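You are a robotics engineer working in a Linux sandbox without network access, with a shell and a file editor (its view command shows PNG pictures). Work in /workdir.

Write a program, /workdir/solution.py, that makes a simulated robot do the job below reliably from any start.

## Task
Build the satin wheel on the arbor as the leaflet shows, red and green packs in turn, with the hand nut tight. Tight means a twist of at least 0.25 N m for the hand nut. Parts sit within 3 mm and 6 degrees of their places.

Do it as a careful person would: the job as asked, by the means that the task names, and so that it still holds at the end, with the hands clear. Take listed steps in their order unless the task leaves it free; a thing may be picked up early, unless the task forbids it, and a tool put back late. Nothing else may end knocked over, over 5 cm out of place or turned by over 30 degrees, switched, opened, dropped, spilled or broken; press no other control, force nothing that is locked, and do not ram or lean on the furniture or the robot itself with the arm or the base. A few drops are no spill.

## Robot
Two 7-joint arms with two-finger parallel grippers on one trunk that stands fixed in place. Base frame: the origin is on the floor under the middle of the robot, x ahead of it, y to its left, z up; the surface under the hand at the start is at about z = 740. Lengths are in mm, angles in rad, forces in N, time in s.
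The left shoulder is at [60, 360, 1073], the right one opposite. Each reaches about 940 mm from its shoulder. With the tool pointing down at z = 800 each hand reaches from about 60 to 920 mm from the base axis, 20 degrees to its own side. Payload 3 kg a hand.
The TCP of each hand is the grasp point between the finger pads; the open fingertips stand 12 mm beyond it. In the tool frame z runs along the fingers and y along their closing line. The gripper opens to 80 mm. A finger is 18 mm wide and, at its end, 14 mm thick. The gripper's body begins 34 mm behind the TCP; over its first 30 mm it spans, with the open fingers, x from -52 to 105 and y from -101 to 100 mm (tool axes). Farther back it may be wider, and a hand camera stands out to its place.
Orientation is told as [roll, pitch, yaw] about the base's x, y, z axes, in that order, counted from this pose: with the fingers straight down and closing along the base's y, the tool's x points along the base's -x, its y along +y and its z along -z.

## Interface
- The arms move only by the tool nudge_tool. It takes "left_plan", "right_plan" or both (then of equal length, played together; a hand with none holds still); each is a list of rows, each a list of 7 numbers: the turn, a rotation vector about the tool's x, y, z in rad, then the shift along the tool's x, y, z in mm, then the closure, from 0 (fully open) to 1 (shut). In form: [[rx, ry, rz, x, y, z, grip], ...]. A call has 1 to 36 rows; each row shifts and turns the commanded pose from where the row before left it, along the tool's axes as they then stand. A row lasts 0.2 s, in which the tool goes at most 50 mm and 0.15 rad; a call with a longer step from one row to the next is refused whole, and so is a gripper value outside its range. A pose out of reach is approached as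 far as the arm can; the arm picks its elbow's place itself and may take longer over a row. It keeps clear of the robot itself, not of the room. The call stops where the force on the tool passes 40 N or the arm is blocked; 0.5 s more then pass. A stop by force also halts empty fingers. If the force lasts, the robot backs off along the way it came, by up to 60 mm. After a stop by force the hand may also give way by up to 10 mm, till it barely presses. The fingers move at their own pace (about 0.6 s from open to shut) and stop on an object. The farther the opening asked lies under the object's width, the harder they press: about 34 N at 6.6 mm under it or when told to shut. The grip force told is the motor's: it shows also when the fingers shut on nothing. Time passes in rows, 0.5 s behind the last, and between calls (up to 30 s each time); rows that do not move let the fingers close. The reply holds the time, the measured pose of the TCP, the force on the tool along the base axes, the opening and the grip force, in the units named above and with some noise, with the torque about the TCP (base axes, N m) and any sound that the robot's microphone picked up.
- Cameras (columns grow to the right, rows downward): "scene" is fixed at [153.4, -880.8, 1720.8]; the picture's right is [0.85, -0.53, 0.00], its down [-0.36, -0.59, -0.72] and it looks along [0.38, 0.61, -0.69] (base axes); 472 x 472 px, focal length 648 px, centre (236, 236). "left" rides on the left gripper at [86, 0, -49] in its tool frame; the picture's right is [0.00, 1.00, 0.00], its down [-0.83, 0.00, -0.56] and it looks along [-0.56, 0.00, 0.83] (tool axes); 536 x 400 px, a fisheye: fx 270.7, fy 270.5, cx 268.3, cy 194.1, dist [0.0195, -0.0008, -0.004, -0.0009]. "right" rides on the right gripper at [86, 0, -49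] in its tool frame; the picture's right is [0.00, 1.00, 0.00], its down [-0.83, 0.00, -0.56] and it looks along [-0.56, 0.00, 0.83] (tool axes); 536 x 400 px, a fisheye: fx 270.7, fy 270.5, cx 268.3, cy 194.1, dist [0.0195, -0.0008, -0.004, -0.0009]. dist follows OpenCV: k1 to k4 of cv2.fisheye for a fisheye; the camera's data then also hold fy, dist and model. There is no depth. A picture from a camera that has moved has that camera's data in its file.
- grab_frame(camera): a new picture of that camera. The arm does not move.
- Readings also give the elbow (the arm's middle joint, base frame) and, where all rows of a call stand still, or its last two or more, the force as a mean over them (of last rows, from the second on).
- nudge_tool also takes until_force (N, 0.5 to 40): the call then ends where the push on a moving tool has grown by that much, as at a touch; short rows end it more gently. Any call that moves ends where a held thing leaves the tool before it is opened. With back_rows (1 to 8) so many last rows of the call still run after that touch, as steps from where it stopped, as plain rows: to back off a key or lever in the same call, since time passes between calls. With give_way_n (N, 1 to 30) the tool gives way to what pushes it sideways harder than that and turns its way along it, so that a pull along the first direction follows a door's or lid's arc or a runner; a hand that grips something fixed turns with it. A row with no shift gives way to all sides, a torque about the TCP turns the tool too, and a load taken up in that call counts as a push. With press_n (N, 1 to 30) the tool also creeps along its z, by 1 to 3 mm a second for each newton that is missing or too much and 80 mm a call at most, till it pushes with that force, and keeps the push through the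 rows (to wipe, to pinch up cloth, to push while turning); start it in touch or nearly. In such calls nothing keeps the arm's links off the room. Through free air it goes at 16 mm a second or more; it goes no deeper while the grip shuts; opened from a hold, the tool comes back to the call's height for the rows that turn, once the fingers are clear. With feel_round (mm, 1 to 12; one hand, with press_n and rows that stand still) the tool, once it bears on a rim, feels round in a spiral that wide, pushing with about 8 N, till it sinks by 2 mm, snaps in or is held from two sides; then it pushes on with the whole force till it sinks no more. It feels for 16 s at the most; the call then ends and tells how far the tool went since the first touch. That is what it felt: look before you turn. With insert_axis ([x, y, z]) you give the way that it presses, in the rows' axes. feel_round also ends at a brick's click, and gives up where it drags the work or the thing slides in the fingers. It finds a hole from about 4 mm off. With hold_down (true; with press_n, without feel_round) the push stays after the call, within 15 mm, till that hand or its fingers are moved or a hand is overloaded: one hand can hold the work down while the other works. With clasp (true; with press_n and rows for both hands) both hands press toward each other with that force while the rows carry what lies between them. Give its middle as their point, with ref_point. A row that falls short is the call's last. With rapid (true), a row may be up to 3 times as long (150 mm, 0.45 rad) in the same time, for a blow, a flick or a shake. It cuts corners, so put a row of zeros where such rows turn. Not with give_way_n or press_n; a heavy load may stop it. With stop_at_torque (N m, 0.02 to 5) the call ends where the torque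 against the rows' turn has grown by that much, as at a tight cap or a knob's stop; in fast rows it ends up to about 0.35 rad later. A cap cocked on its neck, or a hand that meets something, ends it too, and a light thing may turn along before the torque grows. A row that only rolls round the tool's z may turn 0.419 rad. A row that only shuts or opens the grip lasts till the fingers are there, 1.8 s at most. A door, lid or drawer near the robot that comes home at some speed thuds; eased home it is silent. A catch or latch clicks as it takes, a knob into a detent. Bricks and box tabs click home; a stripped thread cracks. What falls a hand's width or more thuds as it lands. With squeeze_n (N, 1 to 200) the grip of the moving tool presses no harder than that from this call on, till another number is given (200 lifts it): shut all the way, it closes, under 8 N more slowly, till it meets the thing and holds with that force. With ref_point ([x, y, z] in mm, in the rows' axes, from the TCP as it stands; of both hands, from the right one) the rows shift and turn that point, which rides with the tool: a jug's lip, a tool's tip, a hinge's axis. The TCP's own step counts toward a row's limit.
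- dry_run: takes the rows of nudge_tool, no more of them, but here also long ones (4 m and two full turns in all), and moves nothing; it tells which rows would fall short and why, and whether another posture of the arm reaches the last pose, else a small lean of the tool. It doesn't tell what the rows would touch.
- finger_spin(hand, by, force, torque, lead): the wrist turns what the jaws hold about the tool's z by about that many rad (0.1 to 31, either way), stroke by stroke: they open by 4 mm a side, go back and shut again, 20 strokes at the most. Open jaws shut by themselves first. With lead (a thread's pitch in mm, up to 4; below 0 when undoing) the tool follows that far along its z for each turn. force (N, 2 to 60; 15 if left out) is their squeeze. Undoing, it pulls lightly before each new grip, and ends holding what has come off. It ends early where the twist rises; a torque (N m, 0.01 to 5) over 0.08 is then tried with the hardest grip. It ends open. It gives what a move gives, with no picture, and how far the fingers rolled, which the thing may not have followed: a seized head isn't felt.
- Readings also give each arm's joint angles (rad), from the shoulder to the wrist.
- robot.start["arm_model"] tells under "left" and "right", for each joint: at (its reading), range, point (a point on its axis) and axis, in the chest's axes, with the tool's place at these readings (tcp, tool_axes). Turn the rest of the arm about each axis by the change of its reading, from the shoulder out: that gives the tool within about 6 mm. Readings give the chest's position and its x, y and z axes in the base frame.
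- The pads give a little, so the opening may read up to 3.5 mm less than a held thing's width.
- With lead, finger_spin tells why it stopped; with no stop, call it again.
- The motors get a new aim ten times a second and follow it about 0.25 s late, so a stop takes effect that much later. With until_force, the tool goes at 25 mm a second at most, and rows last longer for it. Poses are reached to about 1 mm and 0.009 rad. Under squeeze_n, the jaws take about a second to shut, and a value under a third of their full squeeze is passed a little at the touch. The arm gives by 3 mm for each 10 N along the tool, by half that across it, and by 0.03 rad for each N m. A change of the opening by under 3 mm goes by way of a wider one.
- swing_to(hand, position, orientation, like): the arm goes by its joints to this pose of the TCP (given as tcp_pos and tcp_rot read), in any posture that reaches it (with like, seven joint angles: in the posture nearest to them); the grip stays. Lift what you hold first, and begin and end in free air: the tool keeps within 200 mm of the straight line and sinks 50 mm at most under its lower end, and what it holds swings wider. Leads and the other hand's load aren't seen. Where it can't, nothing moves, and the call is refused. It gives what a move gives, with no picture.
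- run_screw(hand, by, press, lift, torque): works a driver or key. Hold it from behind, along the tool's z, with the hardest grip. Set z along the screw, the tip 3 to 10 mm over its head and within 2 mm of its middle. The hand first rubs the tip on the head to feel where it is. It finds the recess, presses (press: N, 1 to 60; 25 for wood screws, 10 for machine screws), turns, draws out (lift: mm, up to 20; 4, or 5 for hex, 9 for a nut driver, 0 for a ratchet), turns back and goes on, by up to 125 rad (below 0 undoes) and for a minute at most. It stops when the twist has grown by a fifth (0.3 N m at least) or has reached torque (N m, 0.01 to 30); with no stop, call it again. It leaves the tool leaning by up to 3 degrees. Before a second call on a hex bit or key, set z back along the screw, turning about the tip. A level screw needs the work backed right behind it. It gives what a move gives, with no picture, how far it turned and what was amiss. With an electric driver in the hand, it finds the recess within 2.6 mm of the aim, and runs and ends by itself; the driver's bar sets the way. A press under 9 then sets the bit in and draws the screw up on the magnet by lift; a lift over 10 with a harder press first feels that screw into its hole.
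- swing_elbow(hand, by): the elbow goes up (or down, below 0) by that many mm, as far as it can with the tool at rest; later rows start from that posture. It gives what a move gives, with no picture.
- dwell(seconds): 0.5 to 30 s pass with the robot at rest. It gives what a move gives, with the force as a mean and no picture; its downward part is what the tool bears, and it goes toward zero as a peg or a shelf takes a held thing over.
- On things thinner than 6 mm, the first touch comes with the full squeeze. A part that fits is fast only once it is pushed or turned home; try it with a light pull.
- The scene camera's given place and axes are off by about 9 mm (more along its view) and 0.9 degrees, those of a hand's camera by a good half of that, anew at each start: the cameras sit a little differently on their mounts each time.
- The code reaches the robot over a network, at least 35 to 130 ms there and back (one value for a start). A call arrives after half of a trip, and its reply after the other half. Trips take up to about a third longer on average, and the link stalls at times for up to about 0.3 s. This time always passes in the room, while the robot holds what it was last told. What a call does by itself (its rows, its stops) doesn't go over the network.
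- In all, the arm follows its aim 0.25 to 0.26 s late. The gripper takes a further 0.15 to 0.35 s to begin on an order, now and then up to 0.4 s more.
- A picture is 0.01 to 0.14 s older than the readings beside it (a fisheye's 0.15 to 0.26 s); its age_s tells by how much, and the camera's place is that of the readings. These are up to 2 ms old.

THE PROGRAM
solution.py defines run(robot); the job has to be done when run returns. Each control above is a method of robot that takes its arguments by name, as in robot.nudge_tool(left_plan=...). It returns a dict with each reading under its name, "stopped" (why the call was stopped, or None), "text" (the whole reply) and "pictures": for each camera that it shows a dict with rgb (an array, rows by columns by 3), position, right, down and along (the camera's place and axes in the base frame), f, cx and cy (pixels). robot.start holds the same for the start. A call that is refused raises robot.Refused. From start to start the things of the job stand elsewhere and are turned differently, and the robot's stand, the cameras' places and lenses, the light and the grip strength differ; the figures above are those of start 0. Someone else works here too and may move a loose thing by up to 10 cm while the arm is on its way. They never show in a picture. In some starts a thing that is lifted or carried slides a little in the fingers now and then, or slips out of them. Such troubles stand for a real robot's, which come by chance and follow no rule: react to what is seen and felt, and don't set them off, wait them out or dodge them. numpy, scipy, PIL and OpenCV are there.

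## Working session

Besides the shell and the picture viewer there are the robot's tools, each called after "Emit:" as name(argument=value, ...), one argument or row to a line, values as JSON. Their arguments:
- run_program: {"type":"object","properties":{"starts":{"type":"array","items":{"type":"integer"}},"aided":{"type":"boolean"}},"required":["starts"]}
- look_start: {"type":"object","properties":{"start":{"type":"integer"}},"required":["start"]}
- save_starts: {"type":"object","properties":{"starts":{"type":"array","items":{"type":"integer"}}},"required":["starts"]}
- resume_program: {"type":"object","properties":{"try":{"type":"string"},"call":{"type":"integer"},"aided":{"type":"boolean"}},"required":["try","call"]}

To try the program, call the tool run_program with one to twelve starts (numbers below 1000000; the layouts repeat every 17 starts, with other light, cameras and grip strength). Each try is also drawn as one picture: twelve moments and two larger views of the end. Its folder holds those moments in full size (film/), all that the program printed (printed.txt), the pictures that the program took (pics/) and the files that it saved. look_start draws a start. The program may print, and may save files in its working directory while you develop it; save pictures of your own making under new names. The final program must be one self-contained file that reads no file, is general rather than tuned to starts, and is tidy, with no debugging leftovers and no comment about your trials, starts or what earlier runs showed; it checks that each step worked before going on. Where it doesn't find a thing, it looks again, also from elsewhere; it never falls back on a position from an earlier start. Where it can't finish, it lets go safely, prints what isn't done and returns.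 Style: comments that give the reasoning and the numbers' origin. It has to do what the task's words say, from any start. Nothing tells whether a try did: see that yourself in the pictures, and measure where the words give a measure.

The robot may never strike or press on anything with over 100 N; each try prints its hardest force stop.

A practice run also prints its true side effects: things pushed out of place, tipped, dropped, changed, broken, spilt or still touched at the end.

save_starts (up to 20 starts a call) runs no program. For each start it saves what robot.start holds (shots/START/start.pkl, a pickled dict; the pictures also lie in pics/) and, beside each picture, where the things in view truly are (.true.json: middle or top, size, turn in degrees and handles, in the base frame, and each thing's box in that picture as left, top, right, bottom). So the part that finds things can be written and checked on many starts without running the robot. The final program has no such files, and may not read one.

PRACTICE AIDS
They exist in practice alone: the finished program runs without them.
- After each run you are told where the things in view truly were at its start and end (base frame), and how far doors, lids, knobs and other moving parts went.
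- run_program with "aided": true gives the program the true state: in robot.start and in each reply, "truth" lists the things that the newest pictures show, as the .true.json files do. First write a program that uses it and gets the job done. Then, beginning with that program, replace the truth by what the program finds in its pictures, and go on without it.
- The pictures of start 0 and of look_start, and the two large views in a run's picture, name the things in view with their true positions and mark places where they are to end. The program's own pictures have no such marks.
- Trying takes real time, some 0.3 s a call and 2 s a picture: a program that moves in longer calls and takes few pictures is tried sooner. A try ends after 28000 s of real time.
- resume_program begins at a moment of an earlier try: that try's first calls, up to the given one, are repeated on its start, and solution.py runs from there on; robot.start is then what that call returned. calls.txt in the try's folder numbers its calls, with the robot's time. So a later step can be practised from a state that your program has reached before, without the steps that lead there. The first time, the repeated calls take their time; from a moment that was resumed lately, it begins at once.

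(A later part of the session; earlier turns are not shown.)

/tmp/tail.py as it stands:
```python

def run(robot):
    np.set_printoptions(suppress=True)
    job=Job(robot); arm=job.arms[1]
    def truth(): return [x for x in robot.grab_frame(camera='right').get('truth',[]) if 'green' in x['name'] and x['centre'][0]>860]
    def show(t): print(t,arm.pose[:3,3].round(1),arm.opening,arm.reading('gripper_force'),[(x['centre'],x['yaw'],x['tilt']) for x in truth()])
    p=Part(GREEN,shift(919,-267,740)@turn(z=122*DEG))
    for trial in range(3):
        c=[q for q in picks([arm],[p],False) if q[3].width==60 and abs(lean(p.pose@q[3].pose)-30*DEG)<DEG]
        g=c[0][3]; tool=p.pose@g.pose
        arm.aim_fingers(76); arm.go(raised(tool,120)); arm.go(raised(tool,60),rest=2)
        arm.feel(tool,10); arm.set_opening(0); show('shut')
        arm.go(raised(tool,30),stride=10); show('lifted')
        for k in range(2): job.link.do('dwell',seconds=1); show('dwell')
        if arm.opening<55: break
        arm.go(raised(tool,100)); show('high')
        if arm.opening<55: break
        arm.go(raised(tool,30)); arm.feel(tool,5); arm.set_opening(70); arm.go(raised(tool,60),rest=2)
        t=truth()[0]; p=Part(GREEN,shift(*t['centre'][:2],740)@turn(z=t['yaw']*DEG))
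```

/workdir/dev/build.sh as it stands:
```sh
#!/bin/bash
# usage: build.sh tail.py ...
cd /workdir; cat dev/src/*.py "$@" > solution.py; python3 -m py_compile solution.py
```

```bash
cd /workdir; cat dev/src/50_arm.py dev/src/60_plan.py
```

```text
# ----------------------------------------------------------------------------
# The arms
# ----------------------------------------------------------------------------

# Link lengths, from the arm model in robot.start: shoulder to elbow, elbow to wrist, the
# forearm's axis against that chord, the wrist's offset, and from there to the TCP.
UPPER_ARM, FOREARM, FOREARM_KINK, WRIST_OFFSET, HAND_LENGTH = 326.6, 392.8, 12.1 * DEG, 88.0, 207.0
ROW_SHIFT, ROW_TURN, MOST_ROWS = 45.0, 0.14, 36  # just inside nudge_tool's limits
STILL = 3  # rows at rest after which a picture and the readings agree
BODY_SKIN = np.vstack([solid.skin(16 if solid.rounded else 8) for solid in BODY])
WRIST_SKIN = 75 * unit(Solid(np.eye(4), (1, 1, 1)).skin(0.5))  # a ball round the wrist's joints
Posture = collections.namedtuple("Posture", "slack bend skew roll wrist")


class Setback(Exception):
    """A step has not gone as planned."""


def tool_at(x, y, z, yaw):
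    return shift(x, y, z) @ turn(z=yaw) @ FINGERS_DOWN


def tilt_and_yaw(tool):
    """The tool's attitude as a yaw about the vertical, then a tilt (a rotation vector)."""
    axis = np.array([tool[1, 2], -tool[0, 2], 0.0])
    tilt = unit(axis) * math.atan2(np.linalg.norm(axis), -tool[2, 2])
    return tilt, heading(turn(*-tilt) @ tool @ FINGERS_DOWN)


def line(start, goal, stride):
    """The poses, one for each row, of a short straight move."""
    count = 1 + int(max(apart(start, goal), askew(start, goal) * ROW_SHIFT / ROW_TURN) / stride)
    return [start @ step(between(start, goal) * (k + 1) / count) for k in range(count)]


@functools.lru_cache(None)
def finger_skin(opening):
    return np.vstack([solid.skin(6) for solid in finger_solids(opening)])


class Link:
    """The line to the robot. It keeps the newest readings, which cover both arms."""

    def __init__(self, robot):
        self.robot, self.readings = robot, robot.start

    def ask(self, control, **arguments):
        try:
            return getattr(self.robot, control)(**arguments)
        except self.robot.Refused as refusal:
            raise Setback(f"{control} was refused: {refusal}") from None

    def do(self, control, **arguments):
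        """Call a control that moves. Returns why it stopped early, if it did."""
        self.readings = self.ask(control, **arguments)
        return self.readings["stopped"]


class Load(Part):
    """A part in the fingers, with its pose in the tool's frame."""

    def __init__(self, kind, pose, width):
        super().__init__(kind, pose)
        self.width, self.held = width, pose  # held: the pose before any slide


class Arm:
    def __init__(self, link, name):
        self.link, self.name, self.side = link, name, 1 if name == "left" else -1
        model = link.readings["arm_model"][name]
        self.shoulder = np.add(model["point"][0], link.readings["chest position"])
        self.roll_range = model["range"][6]
        self.rest_pose = tool_at(460, self.side * 520, 1050, 0)  # out of the other arm's way
        self.closure, self.load = 0.0, None
        self.barred = []  # poses that the robot has said it cannot reach
        picture = link.readings["pictures"][name]
        self.camera = Camera(picture, self.pose)
        self.first_view = View(picture, self.camera, self.pose, self.opening)

    def reading(self, what):
        return self.link.readings[f"{self.name}_{what}"]

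    @property
    def pose(self):
        pose = shift(*self.reading("tcp_pos"))
        pose[:3, :3] = Rotation.from_euler("xyz", self.reading("tcp_rot")).as_matrix()
        return pose @ FINGERS_DOWN

    @property
    def opening(self):
        return self.reading("grip_width")

    def posture(self, tool):
        """With the elbow up: the reach left over, the wrist's bend and skew, joint 7, and the wrist's place."""
        down = tool[:3, 2]
        root = tool[:3, 3] - HAND_LENGTH * down - self.shoulder
        forearm = unit(root)
        # With a nearly straight wrist the forearm tells little about the way the wrist faces;
        # the robot then keeps it facing outward and moves the elbow instead.
        outward = 0.7 * unit(root * [1, 1, 0]) + 0.3 * UP * (down @ unit(root * [1, 1, 0]))
        for _ in range(3):
            out = forearm + outward
            out = unit(out - (out @ down) * down)
            line = root - WRIST_OFFSET * out
            span = max(100.0, math.sqrt(line @ line))
            line = line / span
            dip = FOREARM_KINK + math.acos(min(1.0, (FOREARM ** 2 + span ** 2 - UPPER_ARM ** 2) / (2 * FOREARM * span)))
            forearm = line * math.cos(dip) - unit(UP - line[2] * line) * math.sin(dip)
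        ahead, along = forearm @ out, forearm @ down
        roll, middle = self.side * math.atan2(-out @ tool[:3, 1], -out @ tool[:3, 0]), sum(self.roll_range) / 2
        return Posture(UPPER_ARM + FOREARM - span, math.atan2(ahead, along),
                       math.sqrt(max(0.0, 1 - ahead ** 2 - along ** 2)), wrap(roll - middle),
                       self.shoulder + span * line)

    def strain(self, tool):
        """How awkward a pose is; a tilt of 20 degrees counts 1. Infinite for one out of easy reach."""
        if tool[2, 2] > -math.cos(66 * DEG):
            return math.inf
        slack, bend, skew, roll, _ = self.posture(tool)
        stop = (self.roll_range[1] - self.roll_range[0]) / 2
        if (slack < 5 or not -0.15 < bend < 2.5 or skew > 0.25 or abs(roll) > stop - 0.35
                or any(apart(tool, pose) < 25 and askew(tool, pose) < 0.2 for pose in self.barred)):
            return math.inf
        return lean(tool) / (20 * DEG) + 0.5 * ramp(-slack, -45, -5) + 0.5 * ramp(abs(roll), 1.0, stop)

    def drawn_in(self, tool):
        """The pose, moved toward the shoulder if the arm would have to stretch for it."""
        while self.posture(tool).slack < 5:
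            tool = shift(*(3 * unit((self.shoulder - tool[:3, 3]) * [1, 1, 0]))) @ tool
        return tool

    def skin(self, tool, opening):
        """Points on the fingers, the rest of the hand and the wrist, with the tool at that pose."""
        return np.vstack([apply(tool, finger_skin(round(opening))), apply(tool, BODY_SKIN),
                          self.posture(tool).wrist + WRIST_SKIN])

    def sweep(self, goal):
        """Poses, a row apart, on the straight way to the goal; they turn the way that joint 7 can."""
        start = self.pose
        (tilt0, yaw0), (tilt1, yaw1) = tilt_and_yaw(start), tilt_and_yaw(goal)
        rolled = self.side * (self.posture(goal).roll - self.posture(start).roll)
        swing = rolled + wrap(yaw1 - yaw0 - rolled)
        turned = abs(swing) + np.linalg.norm(tilt1 - tilt0)
        count = 1 + int(max(apart(start, goal) / (0.9 * ROW_SHIFT), turned / ROW_TURN))
        return [shift(*(start[:3, 3] + share * (goal[:3, 3] - start[:3, 3])))
                @ turn(*(tilt0 + share * (tilt1 - tilt0))) @ turn(z=yaw0 + share * swing) @ FINGERS_DOWN
                for share in np.linspace(0, 1, count + 1)]

    def path(self, goals, stride=ROW_SHIFT):
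        return [pose for start, goal in zip([self.pose, *goals], goals) for pose in line(start, goal, stride)]

    def rows(self, poses):
        return [[float(v) for v in np.roll(between(a, b), 3)] + [self.closure]
                for a, b in zip([self.pose] + poses, poses)]

    def can_follow(self, goals):
        rows = self.rows(goals[:-2:1 + len(goals) // 20] + goals[-2:])
        return "fall short" not in self.link.ask("dry_run", **{f"{self.name}_plan": rows})["text"]

    def play(self, poses, rest=0, **options):
        """Go through the poses and stand still for some rows. Returns why it stopped early, if it did."""
        rows = self.rows(poses) + [[0.0] * 6 + [self.closure]] * rest
        for first in range(0, len(rows), MOST_ROWS):
            stopped = self.link.do("nudge_tool", **{f"{self.name}_plan": rows[first:first + MOST_ROWS]}, **options)
            self.check_grip()
            if stopped:
                return stopped
        return None

    def check_grip(self):
        """The pads give by up to 3.5 mm, so a grip that reads 5 mm off holds something else or nothing."""
        if self.load and abs(self.opening - self.load.width) > 5:
            self.link.do("dwell", seconds=1)  # the fingers may still be on their way
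            name, self.load.width = self.load.kind.name, self.opening
            if self.opening < 3:
                self.load = None
            raise Setback(f"the {name} " + ("is not held as it should be" if self.load else "is not in the fingers"))

    def misses(self, goal, mm, rad):
        return apart(self.pose, goal) > mm or askew(self.pose, goal) > rad

    def go(self, *goals, stride=ROW_SHIFT, rest=0):
        """Move through free air, and make sure of having arrived."""
        stopped = self.play(self.path(goals, stride), rest)
        # Rows follow the commanded axes, which are up to 0.009 rad off: a long move ends some mm off.
        if not stopped and self.misses(goals[-1], 3.5, 0.02):
            stopped = self.play(self.path(goals[-1:], stride), rest)
        if stopped or self.misses(goals[-1], 6, 0.05):
            raise Setback(f"the {self.name} arm did not arrive: {stopped or 'out of reach'}")

    def feel(self, goal, force, stride=5.0):
        """Move slowly until that force is met. Returns how far short of the goal that stopped the tool.

        Touching something hard at full stride gives a jolt of 40 N, so the last 4 mm go slower.
        """
        start = self.pose
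        near = start @ step(between(start, goal) * max(0.0, 1 - 4 / (apart(start, goal) + 1e-6)))
        stopped = self.play(line(start, near, stride) + line(near, goal, 1.5), until_force=force)
        return (goal - self.pose)[:3, 3] @ unit((goal - start)[:3, 3]) if stopped else 0.0

    def settle(self, goal):
        """A move ends a millimetre or two off; a few corrections mostly halve that."""
        for _ in range(3):
            if np.linalg.norm(goal[:2, 3] - self.pose[:2, 3]) > 0.6:
                self.go(goal, rest=1)

    def aim_fingers(self, opening):
        """The opening that the fingers take during the next move."""
        self.closure = float(np.clip(1 - opening / FULL_OPENING, 0, 1))

    def set_opening(self, opening):
        self.aim_fingers(opening)
        self.play([], 1)

    def look(self):
        picture = self.link.ask("grab_frame", camera=self.name)["pictures"][self.name]
        return View(picture, self.camera, self.pose, self.opening)


# ----------------------------------------------------------------------------
# The bench, and the choice of arm, grasp and place
# ----------------------------------------------------------------------------

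ORDER = [FLANGE, HUB] + 4 * [RED] + 4 * [GREEN] + [FLANGE, COLLAR, NUT]  # the leaflet's steps 2 to 8
PACK_RADIUS = Hub.CHAMBER - Pack.HEAD.middle[0]  # from the axis to a mounted pack's origin
PALM_STOP = TABLE_Z + STUD_Z - 28  # lower than this, the palm (34 mm behind the TCP) nears the stud
WHEEL = Solid.cylinder(PACK_RADIUS + 30, SHOULDER_Z + 10, SHOULDER_Z + 50)  # the room that the packs will take
NEAR_WHEEL = 170.0  # farther from the axis, the wheel is hardly in the hand's way
LET_GO = 7.0  # the fingers open this much to let go; between mounted packs there is no room for more
HOVER = 60.0  # a part is looked at with the tool this far above its grasp


class Bench:
    """What is known of the table: the fixtures, the wheel so far and the loose parts."""

    def __init__(self):
        self.arbor = self.leaflet = self.hub = None
        self.racks, self.loose, self.rings = [], [], []
        self.packs = {}  # the mounted ones' kinds, by the hub's slot; red in the even slots

    def slot(self, k):
        return self.hub.pose @ turn(z=k * Hub.period) @ shift(PACK_RADIUS)

    @property
    def wheel_turn(self):
        """The angle from the plate's first side to slot 0."""
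        return heading(inverse(self.arbor) @ self.hub.pose)

    @property
    def next_seat(self):
        """The pose of the next ring on the stack."""
        return raised(self.arbor, SHOULDER_Z + sum(ring.kind.height for ring in self.rings))

    def floor_under(self, point):
        """The height of the table, a rack or the arbor's plate there."""
        floors = [(RACK.at(pose), RACK_FLOOR) for pose in self.racks] + [(ARBOR[0].at(self.arbor), PLATE_Z)]
        return TABLE_Z + sum(z for solid, z in floors if solid.distance(np.r_[point[:2], TABLE_Z + 1]) < 0)

    def fixtures(self, turned=0):
        """The solids of all that is not loose, with the wheel turned on by so many slots."""
        solids = [solid for ring in self.rings for solid in ring.solids]
        for k, kind in self.packs.items():
            solids += placed(kind.solids, self.slot(k + turned))
        for shape, pose in ((ARBOR, self.arbor), (LEAFLET, self.leaflet)):
            solids += [] if pose is None else placed(shape, pose)
        return solids

    def blockers(self, but=None, turned=0):
        """The solids that can hide a part."""
        return self.fixtures(turned) + [solid for part in self.loose if part is not but for solid in part.solids]

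    def obstacles(self, but=None, turned=0):
        return self.blockers(but, turned) + [RACK.at(pose) for pose in self.racks]


# Where a part can be brought, and the obstacles there. For a pack's seat also the slot, and the
# wheel's turn that brings that slot there.
Place = collections.namedtuple("Place", "pose solids cost slot wheel_turn", defaults=(0.0, None, 0.0))
Plan = collections.namedtuple("Plan", "part arm grasp opening place mounting")


def seats(bench, kind):
    """The places at which the next part can go on the arbor."""
    if isinstance(kind, Ring):
        # In steps of 45 degrees, the hub's slots suit the plate.
        return [Place(bench.next_seat @ yaw, bench.obstacles()) for yaw in yaws(8)]
    slots, places = range(kind is GREEN, 8, 2), []
    for k in slots:
        # If this slot is taken, a free one can be turned here.
        free = min((j for j in slots if j not in bench.packs), key=lambda j: abs(wrap(k - j, 8)))
        angle = wrap(k - free, 8) * Hub.period
        places.append(Place(bench.slot(k), bench.obstacles(turned=k - free), abs(angle), free, angle))
    return places


def free_spots(bench, part, count=5):
    """Bare spots on the table between the robot and the arbor, the easiest for both arms first."""
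    solids = bench.obstacles(part)
    spots = lattice(np.arange(450, 700, 30), np.arange(-420, 421, 30), TABLE_Z).reshape(-1, 3)
    spots = spots[np.linalg.norm(spots - bench.arbor[:3, 3], axis=1) > NEAR_WHEEL + 10]
    gap = np.min([solid.distance(spots + z * UP) for solid in solids for z in (5, 70)], axis=0)
    chosen = []
    for k in np.argsort(np.abs(spots[:, 1]) + spots[:, 0] - 4 * np.minimum(gap, 110)):
        if gap[k] > 60 and all(np.linalg.norm(spots[k] - spot) > 80 for spot in chosen):
            chosen.append(spots[k])
    return chosen[:count]


def set_downs(bench, arms, part):
    """The places on the table at which a part can be put down, to be taken anew.

    Those are best where it stands upright and either arm can take it, above all the one nearer
    to the arbor. One grasp turns a part by a quarter at most, and only where the hand has room
    to lean; so a part that has fallen over may have to go through several stages.
    """
    kind, solids = part.kind, bench.obstacles(part)
    arms = sorted(arms, key=lambda arm: np.linalg.norm(arm.shoulder - bench.arbor[:3, 3]))
    places = []
    for stage in range(min(kind.stages, 1 + round(part.tip / (90 * DEG)))):
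        stand = grounded(kind, tipped(stage * 90 * DEG))
        onward = [stand @ grasp.pose for grasp in kind.grasps(True) if lean(grasp.pose) < DEG][::3]
        if stage:
            onward = [shift(z=16) @ turn(y=48 * DEG) @ FINGERS_DOWN]
        for rank, spot in enumerate(free_spots(bench, part)):
            for yaw in yaws(12):
                tools = [shift(*spot) @ yaw @ tool for tool in onward]
                cost = 7 * stage + 0.2 * rank + sum(weight * min(2 + 2 * stage, *map(arm.strain, tools))
                                                    for weight, arm in zip((1.0, 0.4), arms))
                cost += min(3, tightness(arms[0], tools[0], FULL_OPENING, solids)) if stage else 0
                places += [Place(shift(*spot) @ yaw @ stand @ end, solids, cost) for end in kind.ends]
    return places


def tool_for(kind, pose, grasp, mounting):
    """The tool's pose when it lets go of a part.

    A ring slides down the rest of the shaft by itself. On the table, a part rocks into place from
    10 degrees off, so a hand that would have to lean far is spared that much.
    """
    tool = pose @ grasp
    if mounting and isinstance(kind, Ring):
        return at_height(tool, max(tool[2, 3] + 1, PALM_STOP))
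    if not mounting and -math.cos(30 * DEG) < tool[2, 2] < 0:
        foot = shift(*Part(kind, pose).middle[:2], TABLE_Z)
        ease = foot @ turn(*-10 * DEG * unit(tilt_and_yaw(tool)[0])) @ inverse(foot)
        return raised(ease @ tool, Part(kind, pose).lowest - Part(kind, ease @ pose).lowest)
    return tool


def tightness(arm, tool, opening, solids, least_room=1.5):
    """The cost of having little room on the way straight down to a pose; infinite for too little."""
    skin = arm.skin(tool, opening)
    fingers = len(finger_skin(round(opening)))
    if min(skin[:fingers, 2].min() + 0.5, skin[fingers:, 2].min() - 2) < TABLE_Z + least_room:
        return math.inf
    least = math.inf
    for z in (0, 30, 60, 90):
        least = min(least, room(skin + z * UP, solids, 10))
        if least < least_room:
            return math.inf
    return 1.5 * ramp(-least, -7.5, -1.5)


def picks(arms, parts, mounting):
    """Strain, part, arm and grasp for each way in which an arm reaches a part, the easiest first."""
    found = []
    for part in parts:
        for grasp in part.kind.grasps(mounting):
            tool = part.pose @ grasp.pose
            if tool[2, 2] > -0.4:
                continue
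            # The fingertips stay 2 mm above whatever the part lies on.
            tips = apply(tool, finger_skin(round(grasp.width)))[:, 2].min()
            tool = raised(tool, max(0.0, max(part.lowest, TABLE_Z) + 2 - tips))
            for arm in arms:
                strain = arm.strain(tool) + grasp.cost
                if strain < math.inf and arm.strain(raised(tool, HOVER)) < math.inf:
                    found.append((strain, part, arm, Grasp(inverse(part.pose) @ tool, grasp.width)))
    return sorted(found, key=lambda pick: pick[0])


def hemmed_in(bench, arms, part):
    """Whether the finished wheel would leave no easy way to take the part."""
    wheel = [WHEEL.at(bench.arbor)]
    if apart(part.pose, bench.arbor) > NEAR_WHEEL:
        return False
    if room(part.skin * [1, 1, 0] + wheel[0].middle * UP, wheel) < 4:
        return True
    return not any(strain + tightness(arm, part.pose @ grasp.pose, grasp.width + 10, bench.obstacles() + wheel) < 2
                   for strain, _, arm, grasp in picks(arms, [part], False) if strain < 2)


def best_target(arm, kind, grasp, places, mounting, bound=math.inf):
    """The cheapest of the places for a part in that grasp, and its cost; no place if none is under the bound."""
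    options, best = [], None
    for place in places:
        if place.cost < bound and (place.pose @ grasp.pose)[2, 2] < -0.3:
            tool = tool_for(kind, place.pose, grasp.pose, mounting)
            options.append((place.cost + arm.strain(tool), tool, place))
    for cost, tool, place in sorted(options, key=lambda option: option[0]):
        if cost < bound and arm.strain(raised(tool, HOVER)) < math.inf:
            cost += tightness(arm, tool, grasp.width + LET_GO, place.solids)
            best, bound = (place, cost) if cost < bound else (best, bound)
    return best, bound


def best_plan(bench, arms, parts, mounting):
    """The cheapest way to bring one of the parts to its seat, or else to where it is easier to take."""
    kind, solids = parts[0].kind, bench.obstacles()
    places = seats(bench, kind) if mounting else set_downs(bench, arms, parts[0])
    best, bound = None, math.inf
    for cost, part, arm, grasp in picks(arms, parts, mounting):
        if cost >= bound:
            break
        # A wide opening forgives errors, a narrow one fits between neighbours.
        extra, opening = min((tightness(arm, part.pose @ grasp.pose, grasp.width + play, solids), grasp.width + play)
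                             for play in (10, 16))
        if cost + extra < bound:
            place, rest = best_target(arm, kind, grasp, places, mounting, bound - cost - extra)
            if place:
                best, bound = Plan(part, arm, grasp, opening, place, mounting), cost + extra + rest
    return best


def best_turn(bench, arms, angle):
    """The arm and its tool's arc that turn the wheel by one of the packs: by the angle, or a share of it."""
    grasps = [grasp.pose for grasp in RED.grasps(False)
              if grasp.width == Pack.width and grasp.cost and lean(grasp.pose) < 0.5]
    options = []
    for arm, k, grasp, share in itertools.product(arms, bench.packs, grasps, (1, 0.5, 0.25)):
        arc = [bench.slot(k + turned / Hub.period) @ grasp
               for turned in np.linspace(0, share * angle, math.ceil(abs(share * angle) / 0.1) + 1)]
        options.append((max(map(arm.strain, arc[::3] + arc[-1:])) + 1 / share, arm, arc))
    for strain, arm, arc in sorted(options, key=lambda option: option[0]):
        turned = heading(arc[-1] @ inverse(arc[0])) / Hub.period
        if (strain + arm.strain(raised(arc[0], HOVER))
                + tightness(arm, arc[0], Pack.width + LET_GO, bench.obstacles())
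                + tightness(arm, arc[-1], Pack.width + LET_GO, bench.obstacles(turned=turned))) < math.inf:
            return arm, arc
    return None, None
```

```bash
cd /workdir; cat dev/src/80_job.py
```

```text
# ----------------------------------------------------------------------------
# The job
# ----------------------------------------------------------------------------

# Tool poses (x, y toward the arm's own side, yaw in degrees), 270 mm over the table. They are chosen
# so that each spot within reach is seen steeply from at least two sides.
SURVEY = ((520, 100, 0), (720, 40, -60), (800, 220, 30), (760, 340, 60), (760, 340, -60), (720, 460, -90),
          (480, 400, 0))
SURVEY_Z = TABLE_Z + 270
# Views round the arbor for calibration: yaw, pitch, how far short of the axis, and height.
ROUND_THE_ARBOR = ((90, 0, 0, 175), (0, 0, 45, 175), (0, 20, -20, 185), (-90, 0, 0, 175), (-180, 0, -20, 175))
TIGHT, PITCH = 0.4, 1.75  # N m, with a margin over the task's 0.25; the pitch of an M12 thread
LOST_MOTION = 2.7 * DEG  # the play of a pack in its slot and between the loose fingers
TALLEST_PART = Pack.length  # loads are carried higher than that, as a part may have been moved unseen
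PATIENCE = 80  # moves allowed without getting further; a setback counts as 6


class Job:
    def __init__(self, robot):
        self.link = Link(robot)
        self.arms = [Arm(self.link, "left"), Arm(self.link, "right")]
        self.bench = Bench()
        self.todo = list(ORDER)
        self.surveys, self.twisted = 0, False
        self.close_views = []  # of a part that was not as expected, for the next search

    # Moving about

    def travel(self, arm, tool, above=0.0):
        """Bring the tool over a pose, with the other arm out of the way."""
        for other in self.arms:
            if other is not arm and apart(other.pose, other.rest_pose) > 20:
                self.route(other, other.rest_pose)
        self.route(arm, tool, above)

    def route(self, arm, tool, above=0.0):
        """Over all that is on the way, and no higher than that: what slips should not fall far."""
        goal, solids = raised(tool, above), self.bench.obstacles()
        opening = max(arm.opening, FULL_OPENING * (1 - arm.closure))
        load = arm.load.skin if arm.load else np.zeros((1, 3))

        def free_height(pose):
            points = np.vstack([arm.skin(pose, opening), apply(pose, load)])
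            rise = max(0.0, TABLE_Z + TALLEST_PART + 5 - points[:, 2].min())
            while room(points + rise * UP, solids) < 18:
                rise += 10
            return pose[2, 3] + rise

        way = arm.sweep(goal)
        # Each pose is as high as its neighbours need, and the way has no dips.
        heights = ndimage.maximum_filter1d([free_height(pose) for pose in way], 3)
        heights = np.minimum(np.maximum.accumulate(heights), np.maximum.accumulate(heights[::-1])[::-1])
        way = [arm.drawn_in(at_height(pose, z)) for pose, z in zip(way, heights)] + [goal]
        if not arm.can_follow(way + [tool]):
            arm.barred.append(tool)
            raise Setback(f"the {arm.name} arm has no free way")
        arm.go(*way, rest=STILL)

    # Looking

    def survey(self):
        """Pictures of the whole table, each time from somewhat other places."""
        views, other = [], self.surveys % 3
        self.surveys += 1
        for arm in self.arms:
            arm.aim_fingers(FULL_OPENING)
            for x, y, yaw in SURVEY:
                self.travel(arm, tool_at(x - 30 * other, arm.side * y, SURVEY_Z, arm.side * (yaw - 20 * other) * DEG))
                views.append(arm.look())
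        return views

    def look_round_arbor(self, arm, poses=ROUND_THE_ARBOR):
        outward = unit((self.bench.arbor[:3, 3] - arm.shoulder) * [1, 1, 0])
        views = []
        for yaw, pitch, short, z in poses:
            tool = (shift(*self.bench.arbor[:2, 3], TABLE_Z + z)
                    @ turn(z=math.atan2(outward[1], outward[0]) + arm.side * yaw * DEG)
                    @ shift(-short) @ turn(y=pitch * DEG) @ FINGERS_DOWN)
            self.travel(arm, arm.drawn_in(tool))
            views.append(arm.look())
        return views

    def get_bearings(self):
        """Find the arbor, calibrate both cameras on it, and find the rest."""
        bench, views = self.bench, [arm.first_view for arm in self.arms]
        for _ in range(3):
            views += self.survey()
            bench.arbor, bench.leaflet = find_arbor(views), find_leaflet(views)
            if bench.arbor is not None and bench.leaflet is not None:
                break
        if bench.arbor is None:
            raise Setback("the arbor was not found")
        found = []
        for arm in self.arms[::-1]:
            close = self.look_round_arbor(arm)
            arbor, share = calibrate(close, bench.arbor)
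            if share < 0.7:
                raise Setback(f"the {arm.name} camera does not see the arbor as it should")
            # Views from farther off then pin down the way that the camera points.
            far = [view for view in views if view.camera is arm.camera and apart(view.pose, arbor) < 420]
            found.append(calibrate(close + far, arbor)[0])
            views += close
        bench.arbor = found[0] @ step(between(*found) / 2)
        self.take_stock(views)

    def take_stock(self, views):
        bench, leaflet = self.bench, find_leaflet(views)
        bench.leaflet = bench.leaflet if leaflet is None else leaflet
        bench.racks = find_racks(views)
        bench.loose += find_parts(views, bench, self.todo[len(bench.loose):])

    def read_wheel(self, views, held=()):
        """Bring the wheel's turn up to date: the slots give it within 45 degrees, the packs' colours the rest."""
        bench = self.bench
        blockers = [solid for solid in bench.fixtures() if solid.middle[2] > bench.hub.middle[2] + 1
                    or solid.extent[2] > HUB.height] + list(held)
        hub = Part(HUB, bench.hub.pose)
        turn_hub(hub, views, blockers)
        if refine(hub, views, blockers, (0.3, 0.3, 0, 0, 0, 0.1), (6, 4, 3, 2, 2)) < HUB.sure:
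            raise Setback("the hub's slots are not seen")

        def agreement(pose):
            total = 0.0
            for (k, kind), view in itertools.product(bench.packs.items(), views):
                top = apply(pose @ turn(z=k * Hub.period), lattice(np.arange(42, 75, 4), [0], Pack.height)[:, 0])
                pixels = view.project(top)
                seen = view.usable(pixels) & ~hidden(view.eye, top, blockers)
                total += (seen * (sample(view.likeness(kind.colour), pixels) - 0.7)).clip(None, 0).mean()
            return total

        ways = [hub.pose @ turn(z=k * Hub.period) for k in range(8)]
        best = max(ways, key=lambda pose: agreement(pose) + 0.3 * (pose is ways[0]))
        bench.hub.pose = shift(*best[:2, 3], bench.hub.pose[2, 3]) @ turn(z=heading(best))

    def check_mounted(self, views, slots):
        """Whether the next part is on its seat now. One stuck above it, or a slack nut, counts as loose."""
        bench, kind = self.bench, self.todo[0]
        if isinstance(kind, Pack):
            self.read_wheel(views)
        for k in slots if isinstance(kind, Pack) else [None]:
            seat = bench.next_seat if k is None else bench.slot(k)
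            part = find_on_arbor(kind, seat, views, bench.fixtures())
            if part and (part.pose[2, 3] > seat[2, 3] + 2.5 or kind is NUT and not self.twisted):
                bench.loose.append(part)
            elif part:
                if k is None:
                    bench.rings.append(Part(kind, seat @ turn(z=wrap(heading(part.pose) - heading(seat), Hub.period))))
                    bench.hub = bench.rings[-1] if kind is HUB else bench.hub
                else:
                    bench.packs[k] = kind
                self.todo.pop(0)
                return True
        return False

    def look_at(self, part, arm):
        """Make sure of a loose part, and sharpen its pose, from where the arm is."""
        view, spread = arm.look(), ON_ITS_FLOOR if part.tip < DEG / 10 else ANYHOW
        if refine(part, [view], self.bench.blockers(part), spread, FROM_CLOSE) < part.kind.sure:
            self.close_views = [view]
            raise Setback(f"the {part.kind.name} is not where it should be")

    def check_load(self, arm, view):
        """Follow a slide in the fingers. False if the load is not seen there any more."""
        load, tool, blockers = arm.load, arm.pose, self.bench.fixtures()
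        # One picture tells depth poorly, so a pose that still fits is kept.
        kept = Part(load.kind, tool @ load.pose)
        best, pose = refine(kept, [view], blockers, IN_THE_FINGERS / 10, (3, 2), tool) + 0.15, kept.pose
        for z, pitch in itertools.product((0, 5, 10), (0, 0.15, -0.15, 0.3, -0.3)):
            if best < 0.9:
                part = Part(load.kind, tool @ shift(z=z) @ turn(y=pitch) @ load.pose)
                share = refine(part, [view], blockers, IN_THE_FINGERS, FROM_CLOSE, tool)
                best, pose = (share, part.pose) if share > best else (best, pose)
        if best > load.kind.sure:
            load.pose = inverse(tool) @ pose
        return best > load.kind.sure

    # Handling

    def take(self, plan):
        """Look at the part from close by, grip it and lift it. False if the look calls for a new plan."""
        arm, part, grasp = plan.arm, plan.part, plan.grasp
        arm.aim_fingers(plan.opening)
        self.travel(arm, part.pose @ grasp.pose, HOVER)
        expected = part.pose
        self.look_at(part, arm)
        if apart(expected, part.pose) > 4:
            return False
        tool = part.pose @ grasp.pose
        if arm.feel(tool, 10) > 3:
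            raise Setback(f"something is in the way to the {part.kind.name}")
        if part.kind is NUT:
            arm.settle(tool)  # it will be spun about the tool's axis
        # Shutting centres the part between the pads and squares it to them; the other errors stay.
        error = between(tool, arm.pose) * [1, 0, 1, 0, 1, 0]
        arm.set_opening(0)
        arm.load = Load(part.kind, inverse(grasp.pose @ step(error)), grasp.width)
        self.bench.loose.remove(part)
        arm.check_grip()
        arm.go(raised(tool, HUB.height + 5), stride=10)  # far enough to draw a pack out of its slot
        return True

    def let_go(self, arm, rise=HOVER):
        width, arm.load = arm.load.width, None
        arm.set_opening(width + LET_GO)
        arm.go(arm.drawn_in(raised(arm.pose, rise)), rest=STILL)

    def has_room(self, arm, tool):
        """Whether the arm can let go of its load at that pose."""
        free = tightness(arm, tool, arm.load.width + LET_GO, self.bench.obstacles(), least_room=0) < math.inf
        return free and arm.can_follow([tool])

    def put_down(self, arm, pose):
        """Set the load on the table in that pose. Returns the part, which may have settled otherwise."""
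        kind = arm.load.kind
        tool = tool_for(kind, pose, inverse(arm.load.held), False)
        self.travel(arm, tool, HOVER / 2)
        # If the load has slid too far for the hand to follow, it is let down askew.
        if self.check_load(arm, arm.look()):
            better = tool_for(kind, pose, inverse(arm.load.pose), False)
            tool = better if self.has_room(arm, raised(better, 1)) else tool
        if arm.misses(raised(tool, HOVER / 2), 4, 0.03):
            arm.go(raised(tool, HOVER / 2))
        if not arm.feel(raised(tool, 4), 6):
            arm.feel(raised(tool, -1.5), 4, stride=1.5)
        self.let_go(arm)
        self.bench.loose.append(Part(kind, pose).right_way_up())
        return self.bench.loose[-1]

    def free_hand(self, arm):
        """After a setback: put down what the hand still holds, and lift it clear."""
        load = arm.load
        if load:
            places = set_downs(self.bench, self.arms, Part(load.kind, arm.pose @ load.held))
            place = best_target(arm, load.kind, Grasp(inverse(load.held), load.width), places, False)[0]
            if place:
                self.put_down(arm, place.pose)
            else:
                arm.feel(at_height(arm.pose, TABLE_Z + TIP), 5)
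                self.let_go(arm)
        elif arm.pose[2, 3] < SURVEY_Z - 100:
            arm.set_opening(max(arm.opening, FULL_OPENING * (1 - arm.closure)))
            arm.go(arm.drawn_in(raised(arm.pose, HOVER)))

    def thread(self, arm, end, mouth):
        """Lower the load to the tool pose end. That far above it, it meets the shaft or the slot."""
        if arm.feel(raised(end, mouth + 3), 8) > 2:
            return False
        arm.settle(raised(end, mouth + 3))
        # Slowly at first, as a stop takes effect 0.25 s late.
        if arm.feel(raised(end, mouth - 5), 8, stride=1.5) > 2:
            down = arm.pose[2, :3] * -1
            arm.play([], 2, press_n=10, feel_round=3, insert_axis=[float(v) for v in down])
            if arm.pose[2, 3] > end[2, 3] + mouth - 5:
                return False
            end = shift(*arm.pose[:2, 3] - end[:2, 3]) @ end
        return arm.pose[2, 3] < end[2, 3] + 1 or arm.feel(end, 10) < 2

    def mount(self, arm, place):
        """Put the load on its seat; a second and a third go each begin with a new look."""
        bench, kind = self.bench, arm.load.kind
        is_pack = isinstance(kind, Pack)
        seat = bench.slot(place.slot) if is_pack else place.pose
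        # Heights over the seat: where a slot or the shaft begins to guide, and where the camera
        # sees a pack's foot past the stud, or a ring clears the stud.
        mouth = HUB.height if is_pack else TABLE_Z + SHAFT_Z - seat[2, 3]
        clear = mouth + 32
        self.travel(arm, seat @ inverse(arm.load.pose), clear)
        for _ in range(3):
            view = arm.look()
            if not self.check_load(arm, view):
                raise Setback(f"the {kind.name} has shifted in the fingers")
            if is_pack:
                self.read_wheel([view], placed(arm.load.solids, arm.pose))
                seat = bench.slot(place.slot)
            tool, end = seat @ inverse(arm.load.pose), tool_for(kind, seat, inverse(arm.load.pose), True)
            if not self.has_room(arm, end):
                raise Setback(f"the {kind.name} has slid too far to be put on")
            if kind is NUT:
                return self.screw_on(arm, tool)
            arm.go(raised(tool, clear))
            if self.thread(arm, end, tool[2, 3] + mouth - end[2, 3]):
                self.let_go(arm, TABLE_Z + 175 - arm.pose[2, 3])
                if not self.check_mounted([arm.look()], [place.slot]):
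                    raise Setback(f"the {kind.name} is not seen on its seat")
                return
            arm.go(at_height(arm.pose, tool[2, 3] + clear), stride=10, rest=STILL)
        raise Setback(f"the {kind.name} does not go on")

    def screw_on(self, arm, tool):
        """Set the nut on the stud and run it down until it is tight."""
        axis = at_height(self.bench.arbor, tool[2, 3]) @ turn(z=tilt_and_yaw(tool)[1] - heading(self.bench.arbor))
        axis = axis @ FINGERS_DOWN
        if apart(axis, tool) > 2 or askew(axis, tool) > 3 * DEG:
            raise Setback("the hand nut is not held along the tool's axis")
        start = TABLE_Z + STUD_Z - self.bench.next_seat[2, 3]
        arm.go(raised(axis, start + 3))
        arm.settle(raised(axis, start + 3))
        arm.feel(raised(axis, start - 8), 5, stride=1.5)
        arm.load = None
        self.run_down(arm)

    def run_down(self, arm):
        """Spin the nut that is between the fingers until the twist is reached, and see that it sits."""
        for _ in range(6):  # 10 turns are needed, and a call makes nearly 5
            stopped = self.link.do("finger_spin", hand=arm.name, by=31, lead=PITCH, torque=TIGHT)
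            arm.aim_fingers(arm.opening)
            if stopped:
                break
        self.twisted = "torque" in (stopped or "")
        arm.go(at_height(arm.pose, TABLE_Z + 195), rest=STILL)
        if not self.check_mounted([arm.look()], []):
            raise Setback("the hand nut is not tight")

    def tighten(self, nut):
        """Take a nut that is on the stud already, and go on with it."""
        axis = at_height(self.bench.arbor, nut.pose[2, 3]) @ turn(z=heading(nut.pose) - heading(self.bench.arbor))
        arm, tool = min(((arm, axis @ grasp.pose) for arm in self.arms for grasp in NUT.grasps(True)),
                        key=lambda way: way[0].strain(way[1]))
        arm.aim_fingers(NUT.width + 20)
        self.travel(arm, tool, HOVER)
        if arm.feel(tool, 10) > 3:
            raise Setback("something is in the way to the hand nut")
        arm.settle(tool)
        self.bench.loose.remove(nut)
        self.run_down(arm)

    def turn_wheel(self, angle):
        """Turn the wheel by one of its packs, which the fingers hold loosely."""
        bench = self.bench
        arm, arc = best_turn(bench, self.arms, angle + math.copysign(LOST_MOTION, angle))
        if arm is None:
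            raise Setback("no pack can be reached to turn the wheel by")
        arm.aim_fingers(Pack.width + LET_GO)
        self.travel(arm, arc[0], HOVER)
        if arm.feel(arc[0], 8) > 3:
            raise Setback("the fingers do not go down between the packs")
        arm.set_opening(Pack.width + 1)
        stopped = arm.play(arc[1:], until_force=15)
        arm.set_opening(Pack.width + LET_GO)
        bench.hub.pose = bench.hub.pose @ turn(z=heading(arm.pose @ inverse(arc[0])))
        arm.go(arm.drawn_in(at_height(arm.pose, TABLE_Z + 175)), rest=STILL)
        self.read_wheel([arm.look()])
        if stopped:
            raise Setback("the wheel does not turn freely")

    # The steps

    def carry_out(self, plan):
        if plan.place.wheel_turn:
            self.turn_wheel(plan.place.wheel_turn)
        elif self.take(plan):
            if plan.mounting:
                self.mount(plan.arm, plan.place)
            else:
                self.look_at(self.put_down(plan.arm, plan.place.pose), plan.arm)

    def take_off(self):
        """Undo the last step."""
        bench, kind = self.bench, ORDER[-len(self.todo) - 1]
        slots = {Part(kind, bench.slot(k)): k for k in bench.packs if bench.packs[k] is kind}
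        plan = best_plan(bench, self.arms, list(slots) or bench.rings[-1:], False)
        if plan is None and slots:
            return self.turn_wheel(math.pi / 2)
        if plan is None:
            raise Setback(f"the {kind.name} cannot be taken off again")
        if slots:
            del bench.packs[slots[plan.part]]
        else:
            bench.rings.pop()
        bench.loose.append(plan.part)
        self.todo.insert(0, kind)
        return self.carry_out(plan)

    def make_room(self, part):
        """Get at a part that no grasp reaches: move a neighbour away, or else take the wheel apart."""
        bench = self.bench
        for other in sorted(bench.loose, key=lambda other: apart(other.pose, part.pose))[1:]:
            plan = apart(other.pose, part.pose) < 120 and best_plan(bench, self.arms, [other], False)
            if plan:
                return self.carry_out(plan)
        bare = copy.copy(bench)
        bare.rings, bare.packs = [], {}
        if not (bench.rings and best_plan(bare, self.arms, [part], False)):
            raise Setback(f"there is no way to take the {part.kind.name}")
        return self.take_off()

    def advance(self):
        """Do the next thing that brings the job on."""
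        bench, kind = self.bench, self.todo[0]
        due = [part for part in bench.loose if part.kind is kind]
        if not due:
            raise Setback(f"no {kind.name} is seen")
        if kind is NUT and np.linalg.norm(due[0].middle[:2] - bench.arbor[:2, 3]) < 2:
            return self.tighten(due[0])
        # What the wheel would block is moved out before anything more goes on, unless it is due now.
        hemmed = [part for part in bench.loose if hemmed_in(bench, self.arms, part)]
        askance = wrap(bench.wheel_turn, math.pi / 2) if bench.packs else 0.0
        if kind is FLANGE and not hemmed and abs(askance) > 2 * DEG:
            return self.turn_wheel(-askance)  # on the leaflet, the red packs point to the plate's sides
        parts = hemmed or due
        plan = len(hemmed) < 2 and parts[0].kind is kind and best_plan(bench, self.arms, parts, True)
        for part in parts:
            plan = plan or best_plan(bench, self.arms, [part], False)
        return self.carry_out(plan) if plan else self.make_room(parts[0])

    def look_again(self):
        """After a setback: empty the hands, see how far the wheel has got, and find the loose parts anew."""
        bench, kind = self.bench, self.todo[0]
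        for arm in self.arms:
            self.free_hand(arm)
        views, self.close_views = self.close_views + self.survey(), []
        nearer = min(self.arms, key=lambda arm: np.linalg.norm(arm.shoulder - bench.arbor[:3, 3]))
        close = self.look_round_arbor(nearer)
        bench.loose = []
        self.check_mounted(close, [k for k in range(kind is GREEN, 8, 2) if k not in bench.packs])
        if bench.packs and bench.rings[-1] is bench.hub and not bench.loose:  # no flange covers the slots
            self.read_wheel(close)
        self.take_stock(views + close)

    def build(self):
        self.get_bearings()
        fewest, patience, in_doubt = len(self.todo), PATIENCE, False
        while self.todo:
            try:
                self.look_again() if in_doubt else self.advance()
                patience, in_doubt = patience - 1, False
            except Setback as setback:
                print(f"Setback: {setback}.")
                patience, in_doubt = patience - 6, True
            if len(self.todo) < fewest:
                fewest, patience = len(self.todo), PATIENCE
            elif patience < 0:
                raise Setback(f"the {self.todo[0].name} could not be mounted")

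    def withdraw(self):
        """Leave both hands empty, open and clear of the work."""
        for arm in sorted(self.arms, key=lambda arm: arm.pose[2, 3]):
            try:
                self.free_hand(arm)
                arm.aim_fingers(FULL_OPENING)
                self.route(arm, arm.rest_pose)
            except Setback as setback:
                print(f"While withdrawing: {setback}.")


def run(robot):
    job = Job(robot)
    try:
        job.build()
        print("The wheel is built and the hand nut is tight.")
    except Setback as setback:
        print(f"Stopped, as {setback}. Not mounted: {', '.join(kind.name for kind in job.todo)}.")
    job.withdraw()
```

```bash
cd /workdir; cat dev/harness.py dev/stress.py dev/case.py dev/ed.py; ls dev/cases | wc -l; df -h /workdir | tail -1; ls runs
```

```text
# ======== development harness (not part of the final program) ========
import pickle, time, os, traceback
_TXT=open('debug.txt','w')
def dbg(*a): print(*a,file=_TXT,flush=True)
def _pack(r):
    r=dict(r)
    if r.get('pictures'):
        r['pictures']={k:dict(p,rgb=cv2.imencode('.png',np.asarray(p['rgb']))[1]) for k,p in r['pictures'].items()}
    return r
def _unpack(r):
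    r=dict(r)
    if r.get('pictures'):
        r['pictures']={k:dict(p,rgb=cv2.imdecode(p['rgb'],1)) for k,p in r['pictures'].items()}
    return r
def _read(path):
    out=[]
    with open(path,'rb') as f:
        while True:
            try: out.append(pickle.load(f))
            except EOFError: return out
class Recorder:
    def __init__(self,robot,old=()):
        self.real=robot; self.Refused=robot.Refused; self.old=list(old); self.f=open('rec.pkl','wb'); self.n=0
        self.start=_unpack(self.old.pop(0)[2]) if self.old else robot.start
        pickle.dump(('start',{},_pack(self.start)),self.f); self.truth=self.start.get('truth')
    def __getattr__(self,control):
        def call(**k):
            t0=time.time()
            if self.old:
                c,_,r=self.old.pop(0); assert c==control,(self.n,c,control); r=_unpack(r)
            else: r=getattr(self.real,control)(**k)
            self.n+=1; pickle.dump((control,k,_pack(r)),self.f); self.f.flush()
            h=k.get('hand') or k.get('camera') or ('left' if 'left_plan' in k else 'right')
            extra=[l for l in r['text'].split('\n') if l and not l.startswith(('left_','right_','chest','clock'))]
            if control=='grab_frame': self.truth=r.get('truth'); dbg(self.n,'look',h)
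            elif control=='dry_run':
                if 'fall short' in r['text']: dbg(self.n,'dry',h,r['text'][:400])
            else: dbg(self.n,control[:5],h[0],r['clock'],len(k.get(h+'_plan',[])),r[h+'_tcp_pos'],r[h+'_tcp_rot'],'F',r[h+'_wrist_force'],'w',r[h+'_grip_width'],{a:b for a,b in k.items() if 'plan' not in a} or '',extra or '')
            return r
        return call
_setback=Setback.__init__
class Quit(Exception): pass
_SB=[]; _BENCHES=[]
def _sb(self,*a):
    dbg('SETBACK',*a,[f.name for f in traceback.extract_stack()[-6:-1]]); Exception.__init__(self,*a); _SB.append((a,len(_JOB[0].todo)))
    b=_JOB[0].bench; pp=lambda p:(p.kind.name,p.pose)
    _BENCHES.append((_REC[0].n,a[0],dict(arbor=b.arbor,leaflet=b.leaflet,racks=b.racks,loose=[pp(p) for p in b.loose],rings=[pp(p) for p in b.rings],packs={k:v.name for k,v in b.packs.items()}),[k.name for k in _JOB[0].todo])); pickle.dump(_BENCHES,open('benches.pkl','wb'))
    if len(_SB)>=3 and len(set(_SB[-3:]))==1 and "fingers" not in a[0] or sum(s[1]==_SB[-1][1] for s in _SB)>6: raise Quit(a)
_JOB=[]; _ji=Job.__init__
def _j(self,r): _JOB.append(self); _ji(self,r)
Job.__init__=_j
Setback.__init__=_sb
_NAMES={'wheel flange':'flange','slotted hub':'hub','red fleece pack':'red pack','green fleece pack':'green pack','brass collar':'brass collar','hand nut':'hand nut'}
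_REC=[]
def _vs(part):
    T=[t for t in (_REC[0].truth or []) if _NAMES.get(t['name'])==part.kind.name]
    out=f"{part.middle.round(1)} yaw {heading(part.pose)/DEG:.1f} lean {lean(part.pose)/DEG:.1f}"
    if T:
        t=min(T,key=lambda t:np.linalg.norm(part.middle-t['centre'])); out+=f" ERR {(part.middle-t['centre']).round(1)} dyaw {wrap(heading(part.pose)/DEG-t['yaw'],part.kind.period/DEG) if part.kind.period else 0:.1f} tilt {t['tilt']}"
    return out
_refine=refine
def refine(part,views,blockers,spread,*a,**k):
    p0=part.pose; r=_refine(part,views,blockers,spread,*a,**k); who=traceback.extract_stack()[-2].name
    if who!='identify': dbg('   fit',who,part.kind.name,round(float(r),2),'moved',(between(p0,part.pose)*[1,1,1,57.3,57.3,57.3]).round(1),_vs(part))
    return r
_take=Job.take
def _tk(self,plan):
    dbg('PLAN',plan.part.kind.name,plan.part.middle.round(),plan.arm.name,'mount' if plan.mounting else 'restage',plan.place.pose[:3,3].round(),'slot',plan.place.slot,'w',plan.grasp.width,plan.opening,'tilt',round(lean(plan.part.pose@plan.grasp.pose)/DEG),round(lean(plan.place.pose@plan.grasp.pose)/DEG))
    return _take(self,plan)
Job.take=_tk
_tw=Job.turn_wheel
def _t(self,a): dbg('TURN',round(a/DEG,1)); return _tw(self,a)
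Job.turn_wheel=_t
_ts=Job.take_stock
def _s(self,v):
    _ts(self,v); dbg('STOCK',[(p.kind.name[:3],*p.middle.round().astype(int).tolist(),round(lean(p.pose)/DEG)) for p in self.bench.loose],'racks',len(self.bench.racks))
Job.take_stock=_s
_run=run
def run(robot):
    np.set_printoptions(suppress=True)
    old=()
    if os.path.exists('/workdir/dev/resume.txt'):
        name,n=open('/workdir/dev/resume.txt').read().split(); old=_read(f'/workdir/runs/{name}/rec.pkl')[:int(n)+1]
    _REC.append(Recorder(robot,old))
    try: _run(_REC[0])
    except Quit as q: print('harness quit',q)
    print('cpu',round(time.process_time()),'calls',_REC[0].n)


# ======== development stress test: lets go of parts in mid-carry (not part of the final program) ========
import random
_rng=random.Random(os.getcwd()); _DROPS=collections.Counter(); _ARMED=[]
_P={'flange':0.5,'hub':0.7,'brass collar':0.6,'hand nut':0.7,'red pack':0.15,'green pack':0.25}
_route=Job.route
def _r(self,arm,tool,above=0.0):
    if arm.load and _DROPS[arm.load.kind.name]<2 and sum(_DROPS.values())<8 and _rng.random()<_P[arm.load.kind.name]:
        _DROPS[arm.load.kind.name]+=1; _ARMED.append(1)
    try: return _route(self,arm,tool,above)
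    finally: _ARMED.clear()
Job.route=_r
_play=Arm.play
def _pl(self,poses,rest=0,**o):
    if _ARMED and self.load and len(poses)>3:
        _ARMED.clear(); j=_rng.randrange(max(1,min(len(poses),28)-2)); rows=self.rows(poses[:j+4])
        for r in rows[j:]: r[6]=float(max(0,1-(self.load.width+14)/80))
        rows+=[[0.0]*6+[rows[-1][6]]]*2+[[0.0]*6+[1.0]]
        dbg('DROP',self.load.kind.name,'row',j,'of',len(poses)); self.link.do('nudge_tool',**{f'{self.name}_plan':rows}); self.check_grip(); raise Setback('drop failed')
    return _play(self,poses,rest,**o)
Arm.play=_pl
exec(open('/workdir/dev/logs.py').read())
def load_case(name):
    d=pickle.load(open(f'/workdir/dev/cases/{name}.pkl','rb')); cams={}
    for h,c in d['cams'].items(): cams[h]=Camera.__new__(Camera); cams[h].__dict__.update(c)
    views=[View(dict(rgb=cv2.imdecode(p,1)),cams[h],tool,o) for p,h,tool,o in d['views']]
    b=Bench(); b.arbor,b.leaflet=d['arbor'],d['leaflet']; b.racks=[shift(*t['centre'][:2],740)@turn(z=t['yaw']*DEG) for t in d['truth'] if 'rack' in t['name']]
    T=[t for t in d['truth'] if t['name'] in NAMES]; r=lambda t:np.linalg.norm(np.subtract(t['centre'][:2],b.arbor[:2,3]))
    rings=sorted([t for t in T if r(t)<2.5 and not 3<t['tilt']<177],key=lambda t:t['centre'][2]); b.rings=[tpart(t) for t in rings]; b.hub=next((p for p in b.rings if p.kind is HUB),None)
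    packs=[t for t in T if 'pack' in t['name'] and abs(r(t)-48)<2.5 and abs(t['centre'][2]-814.5)<2 and not 5<t['tilt']<175]
    az=lambda t:math.atan2(t['centre'][1]-b.arbor[1,3],t['centre'][0]-b.arbor[0,3])
    if packs:
        if b.hub is None: b.hub=Part(HUB,None); b.rings.insert(1,b.hub)
        b.hub.pose=shift(*b.arbor[:2,3],795)@turn(z=az(next((t for t in packs if 'red' in t['name']))))
    for t in packs: b.packs[round((az(t)-heading(b.hub.pose))/Hub.period)%8]=NAMES[t['name']]
    loose=[t for t in T if t not in rings and t not in packs and t['centre'][2]>700]
    if name.startswith('016'): loose=[t for t in loose if abs(t['centre'][1]-b.arbor[1,3])<200]
    return views,b,loose
def judge(parts,T):
    out=[]; used=set()
    for t in T:
        k=NAMES[t['name']]; c=[p for p in parts if p.kind is k]; p=min(c,key=lambda p:np.linalg.norm(p.middle-t['centre'])) if c else None
        what=f"{k.name[:5]}{np.array(t['centre'],int).tolist()} tilt {t['tilt']}"
        if p is None or np.linalg.norm(p.middle-t['centre'])>25: out.append('MISSING '+what); continue
        used.add(id(p)); e=p.middle-t['centre']; dt=lean(p.pose)/DEG-min(t['tilt'],180-t['tilt']); dy=wrap(heading(p.pose)/DEG-t['yaw'],k.period/DEG) if k.period and t['tilt']<5 else 0
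        if abs(e).max()>2.5 or abs(dt)>6 or abs(dy)>6: out.append(f'OFF {what} {e.round(1)} dt {dt:.0f} dy {dy:.0f}')
    return out+[f'EXTRA {p.kind.name[:5]}{p.middle.round()}' for p in parts if id(p) not in used]
def run_case(name):
    views,b,T=load_case(name); t0=time.process_time(); parts=find_parts(views,b,[NAMES[t['name']] for t in T])
    return name,time.process_time()-t0,judge(parts,T)
if __name__=='__main__':
    import multiprocessing,os
    cv2.setNumThreads(1)
    names=sorted({os.path.basename(f)[:-4] for a in sys.argv[1:] for f in glob.glob(f'/workdir/dev/cases/{a}.pkl')}); times=[]
    with multiprocessing.Pool(2) as pool:
        for name,t,out in pool.imap(run_case,names):
            times.append(t)
            if out: print(name,f'{t:.0f}s',*out,sep=' | ',flush=True)
    print(len(names),'cases; seconds',np.percentile(times,[50,90,100]).round())
def sub(f,a,b):
    p='/workdir/dev/src/'+f; s=open(p).read(); assert s.count(a)==1,(f,a,s.count(a)); open(p,'w').write(s.replace(a,b))
def cut(f,a,b,new):
    p='/workdir/dev/src/'+f; s=open(p).read(); assert s.count(a)==1,(f,a,s.count(a)); i=s.index(a); j=s.index(b,i+1) if b else len(s); open(p,'w').write(s[:i]+new+s[j:])
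93
/dev/vda        252G  3.6G   78G   5% /
002_start1
003_start0
004_start0
005_start0
006_start0
006_start1
006_start12
006_start15
006_start2
006_start4
006_start5
006_start8
007_start0
007_start3
008_start0
009_start1
009_start12
009_start13
009_start15
010_start10
010_start5
011_start1
011_start10
011_start12
011_start5
012_start1
012_start12
012_start13
012_start15
013_start12
013_start13
013_start2
013_start5
014_start13
015_start13
016_start0
016_start6
016_start7
016_start9
017_start13
017_start14
017_start4
017_start8
018_start17
018_start20
018_start23
018_start24
018_start26
018_start27
018_start28
018_start33
019_start34
019_start35
019_start36
019_start38
019_start39
019_start46
```

```bash
cd /workdir; dev/build.sh; tail -5 solution.py; ls dev/resume.txt 2>/dev/null
```

```text
        job.build()
        print("The wheel is built and the hand nut is tight.")
    except Setback as setback:
        print(f"Stopped, as {setback}. Not mounted: {', '.join(kind.name for kind in job.todo)}.")
    job.withdraw()
```

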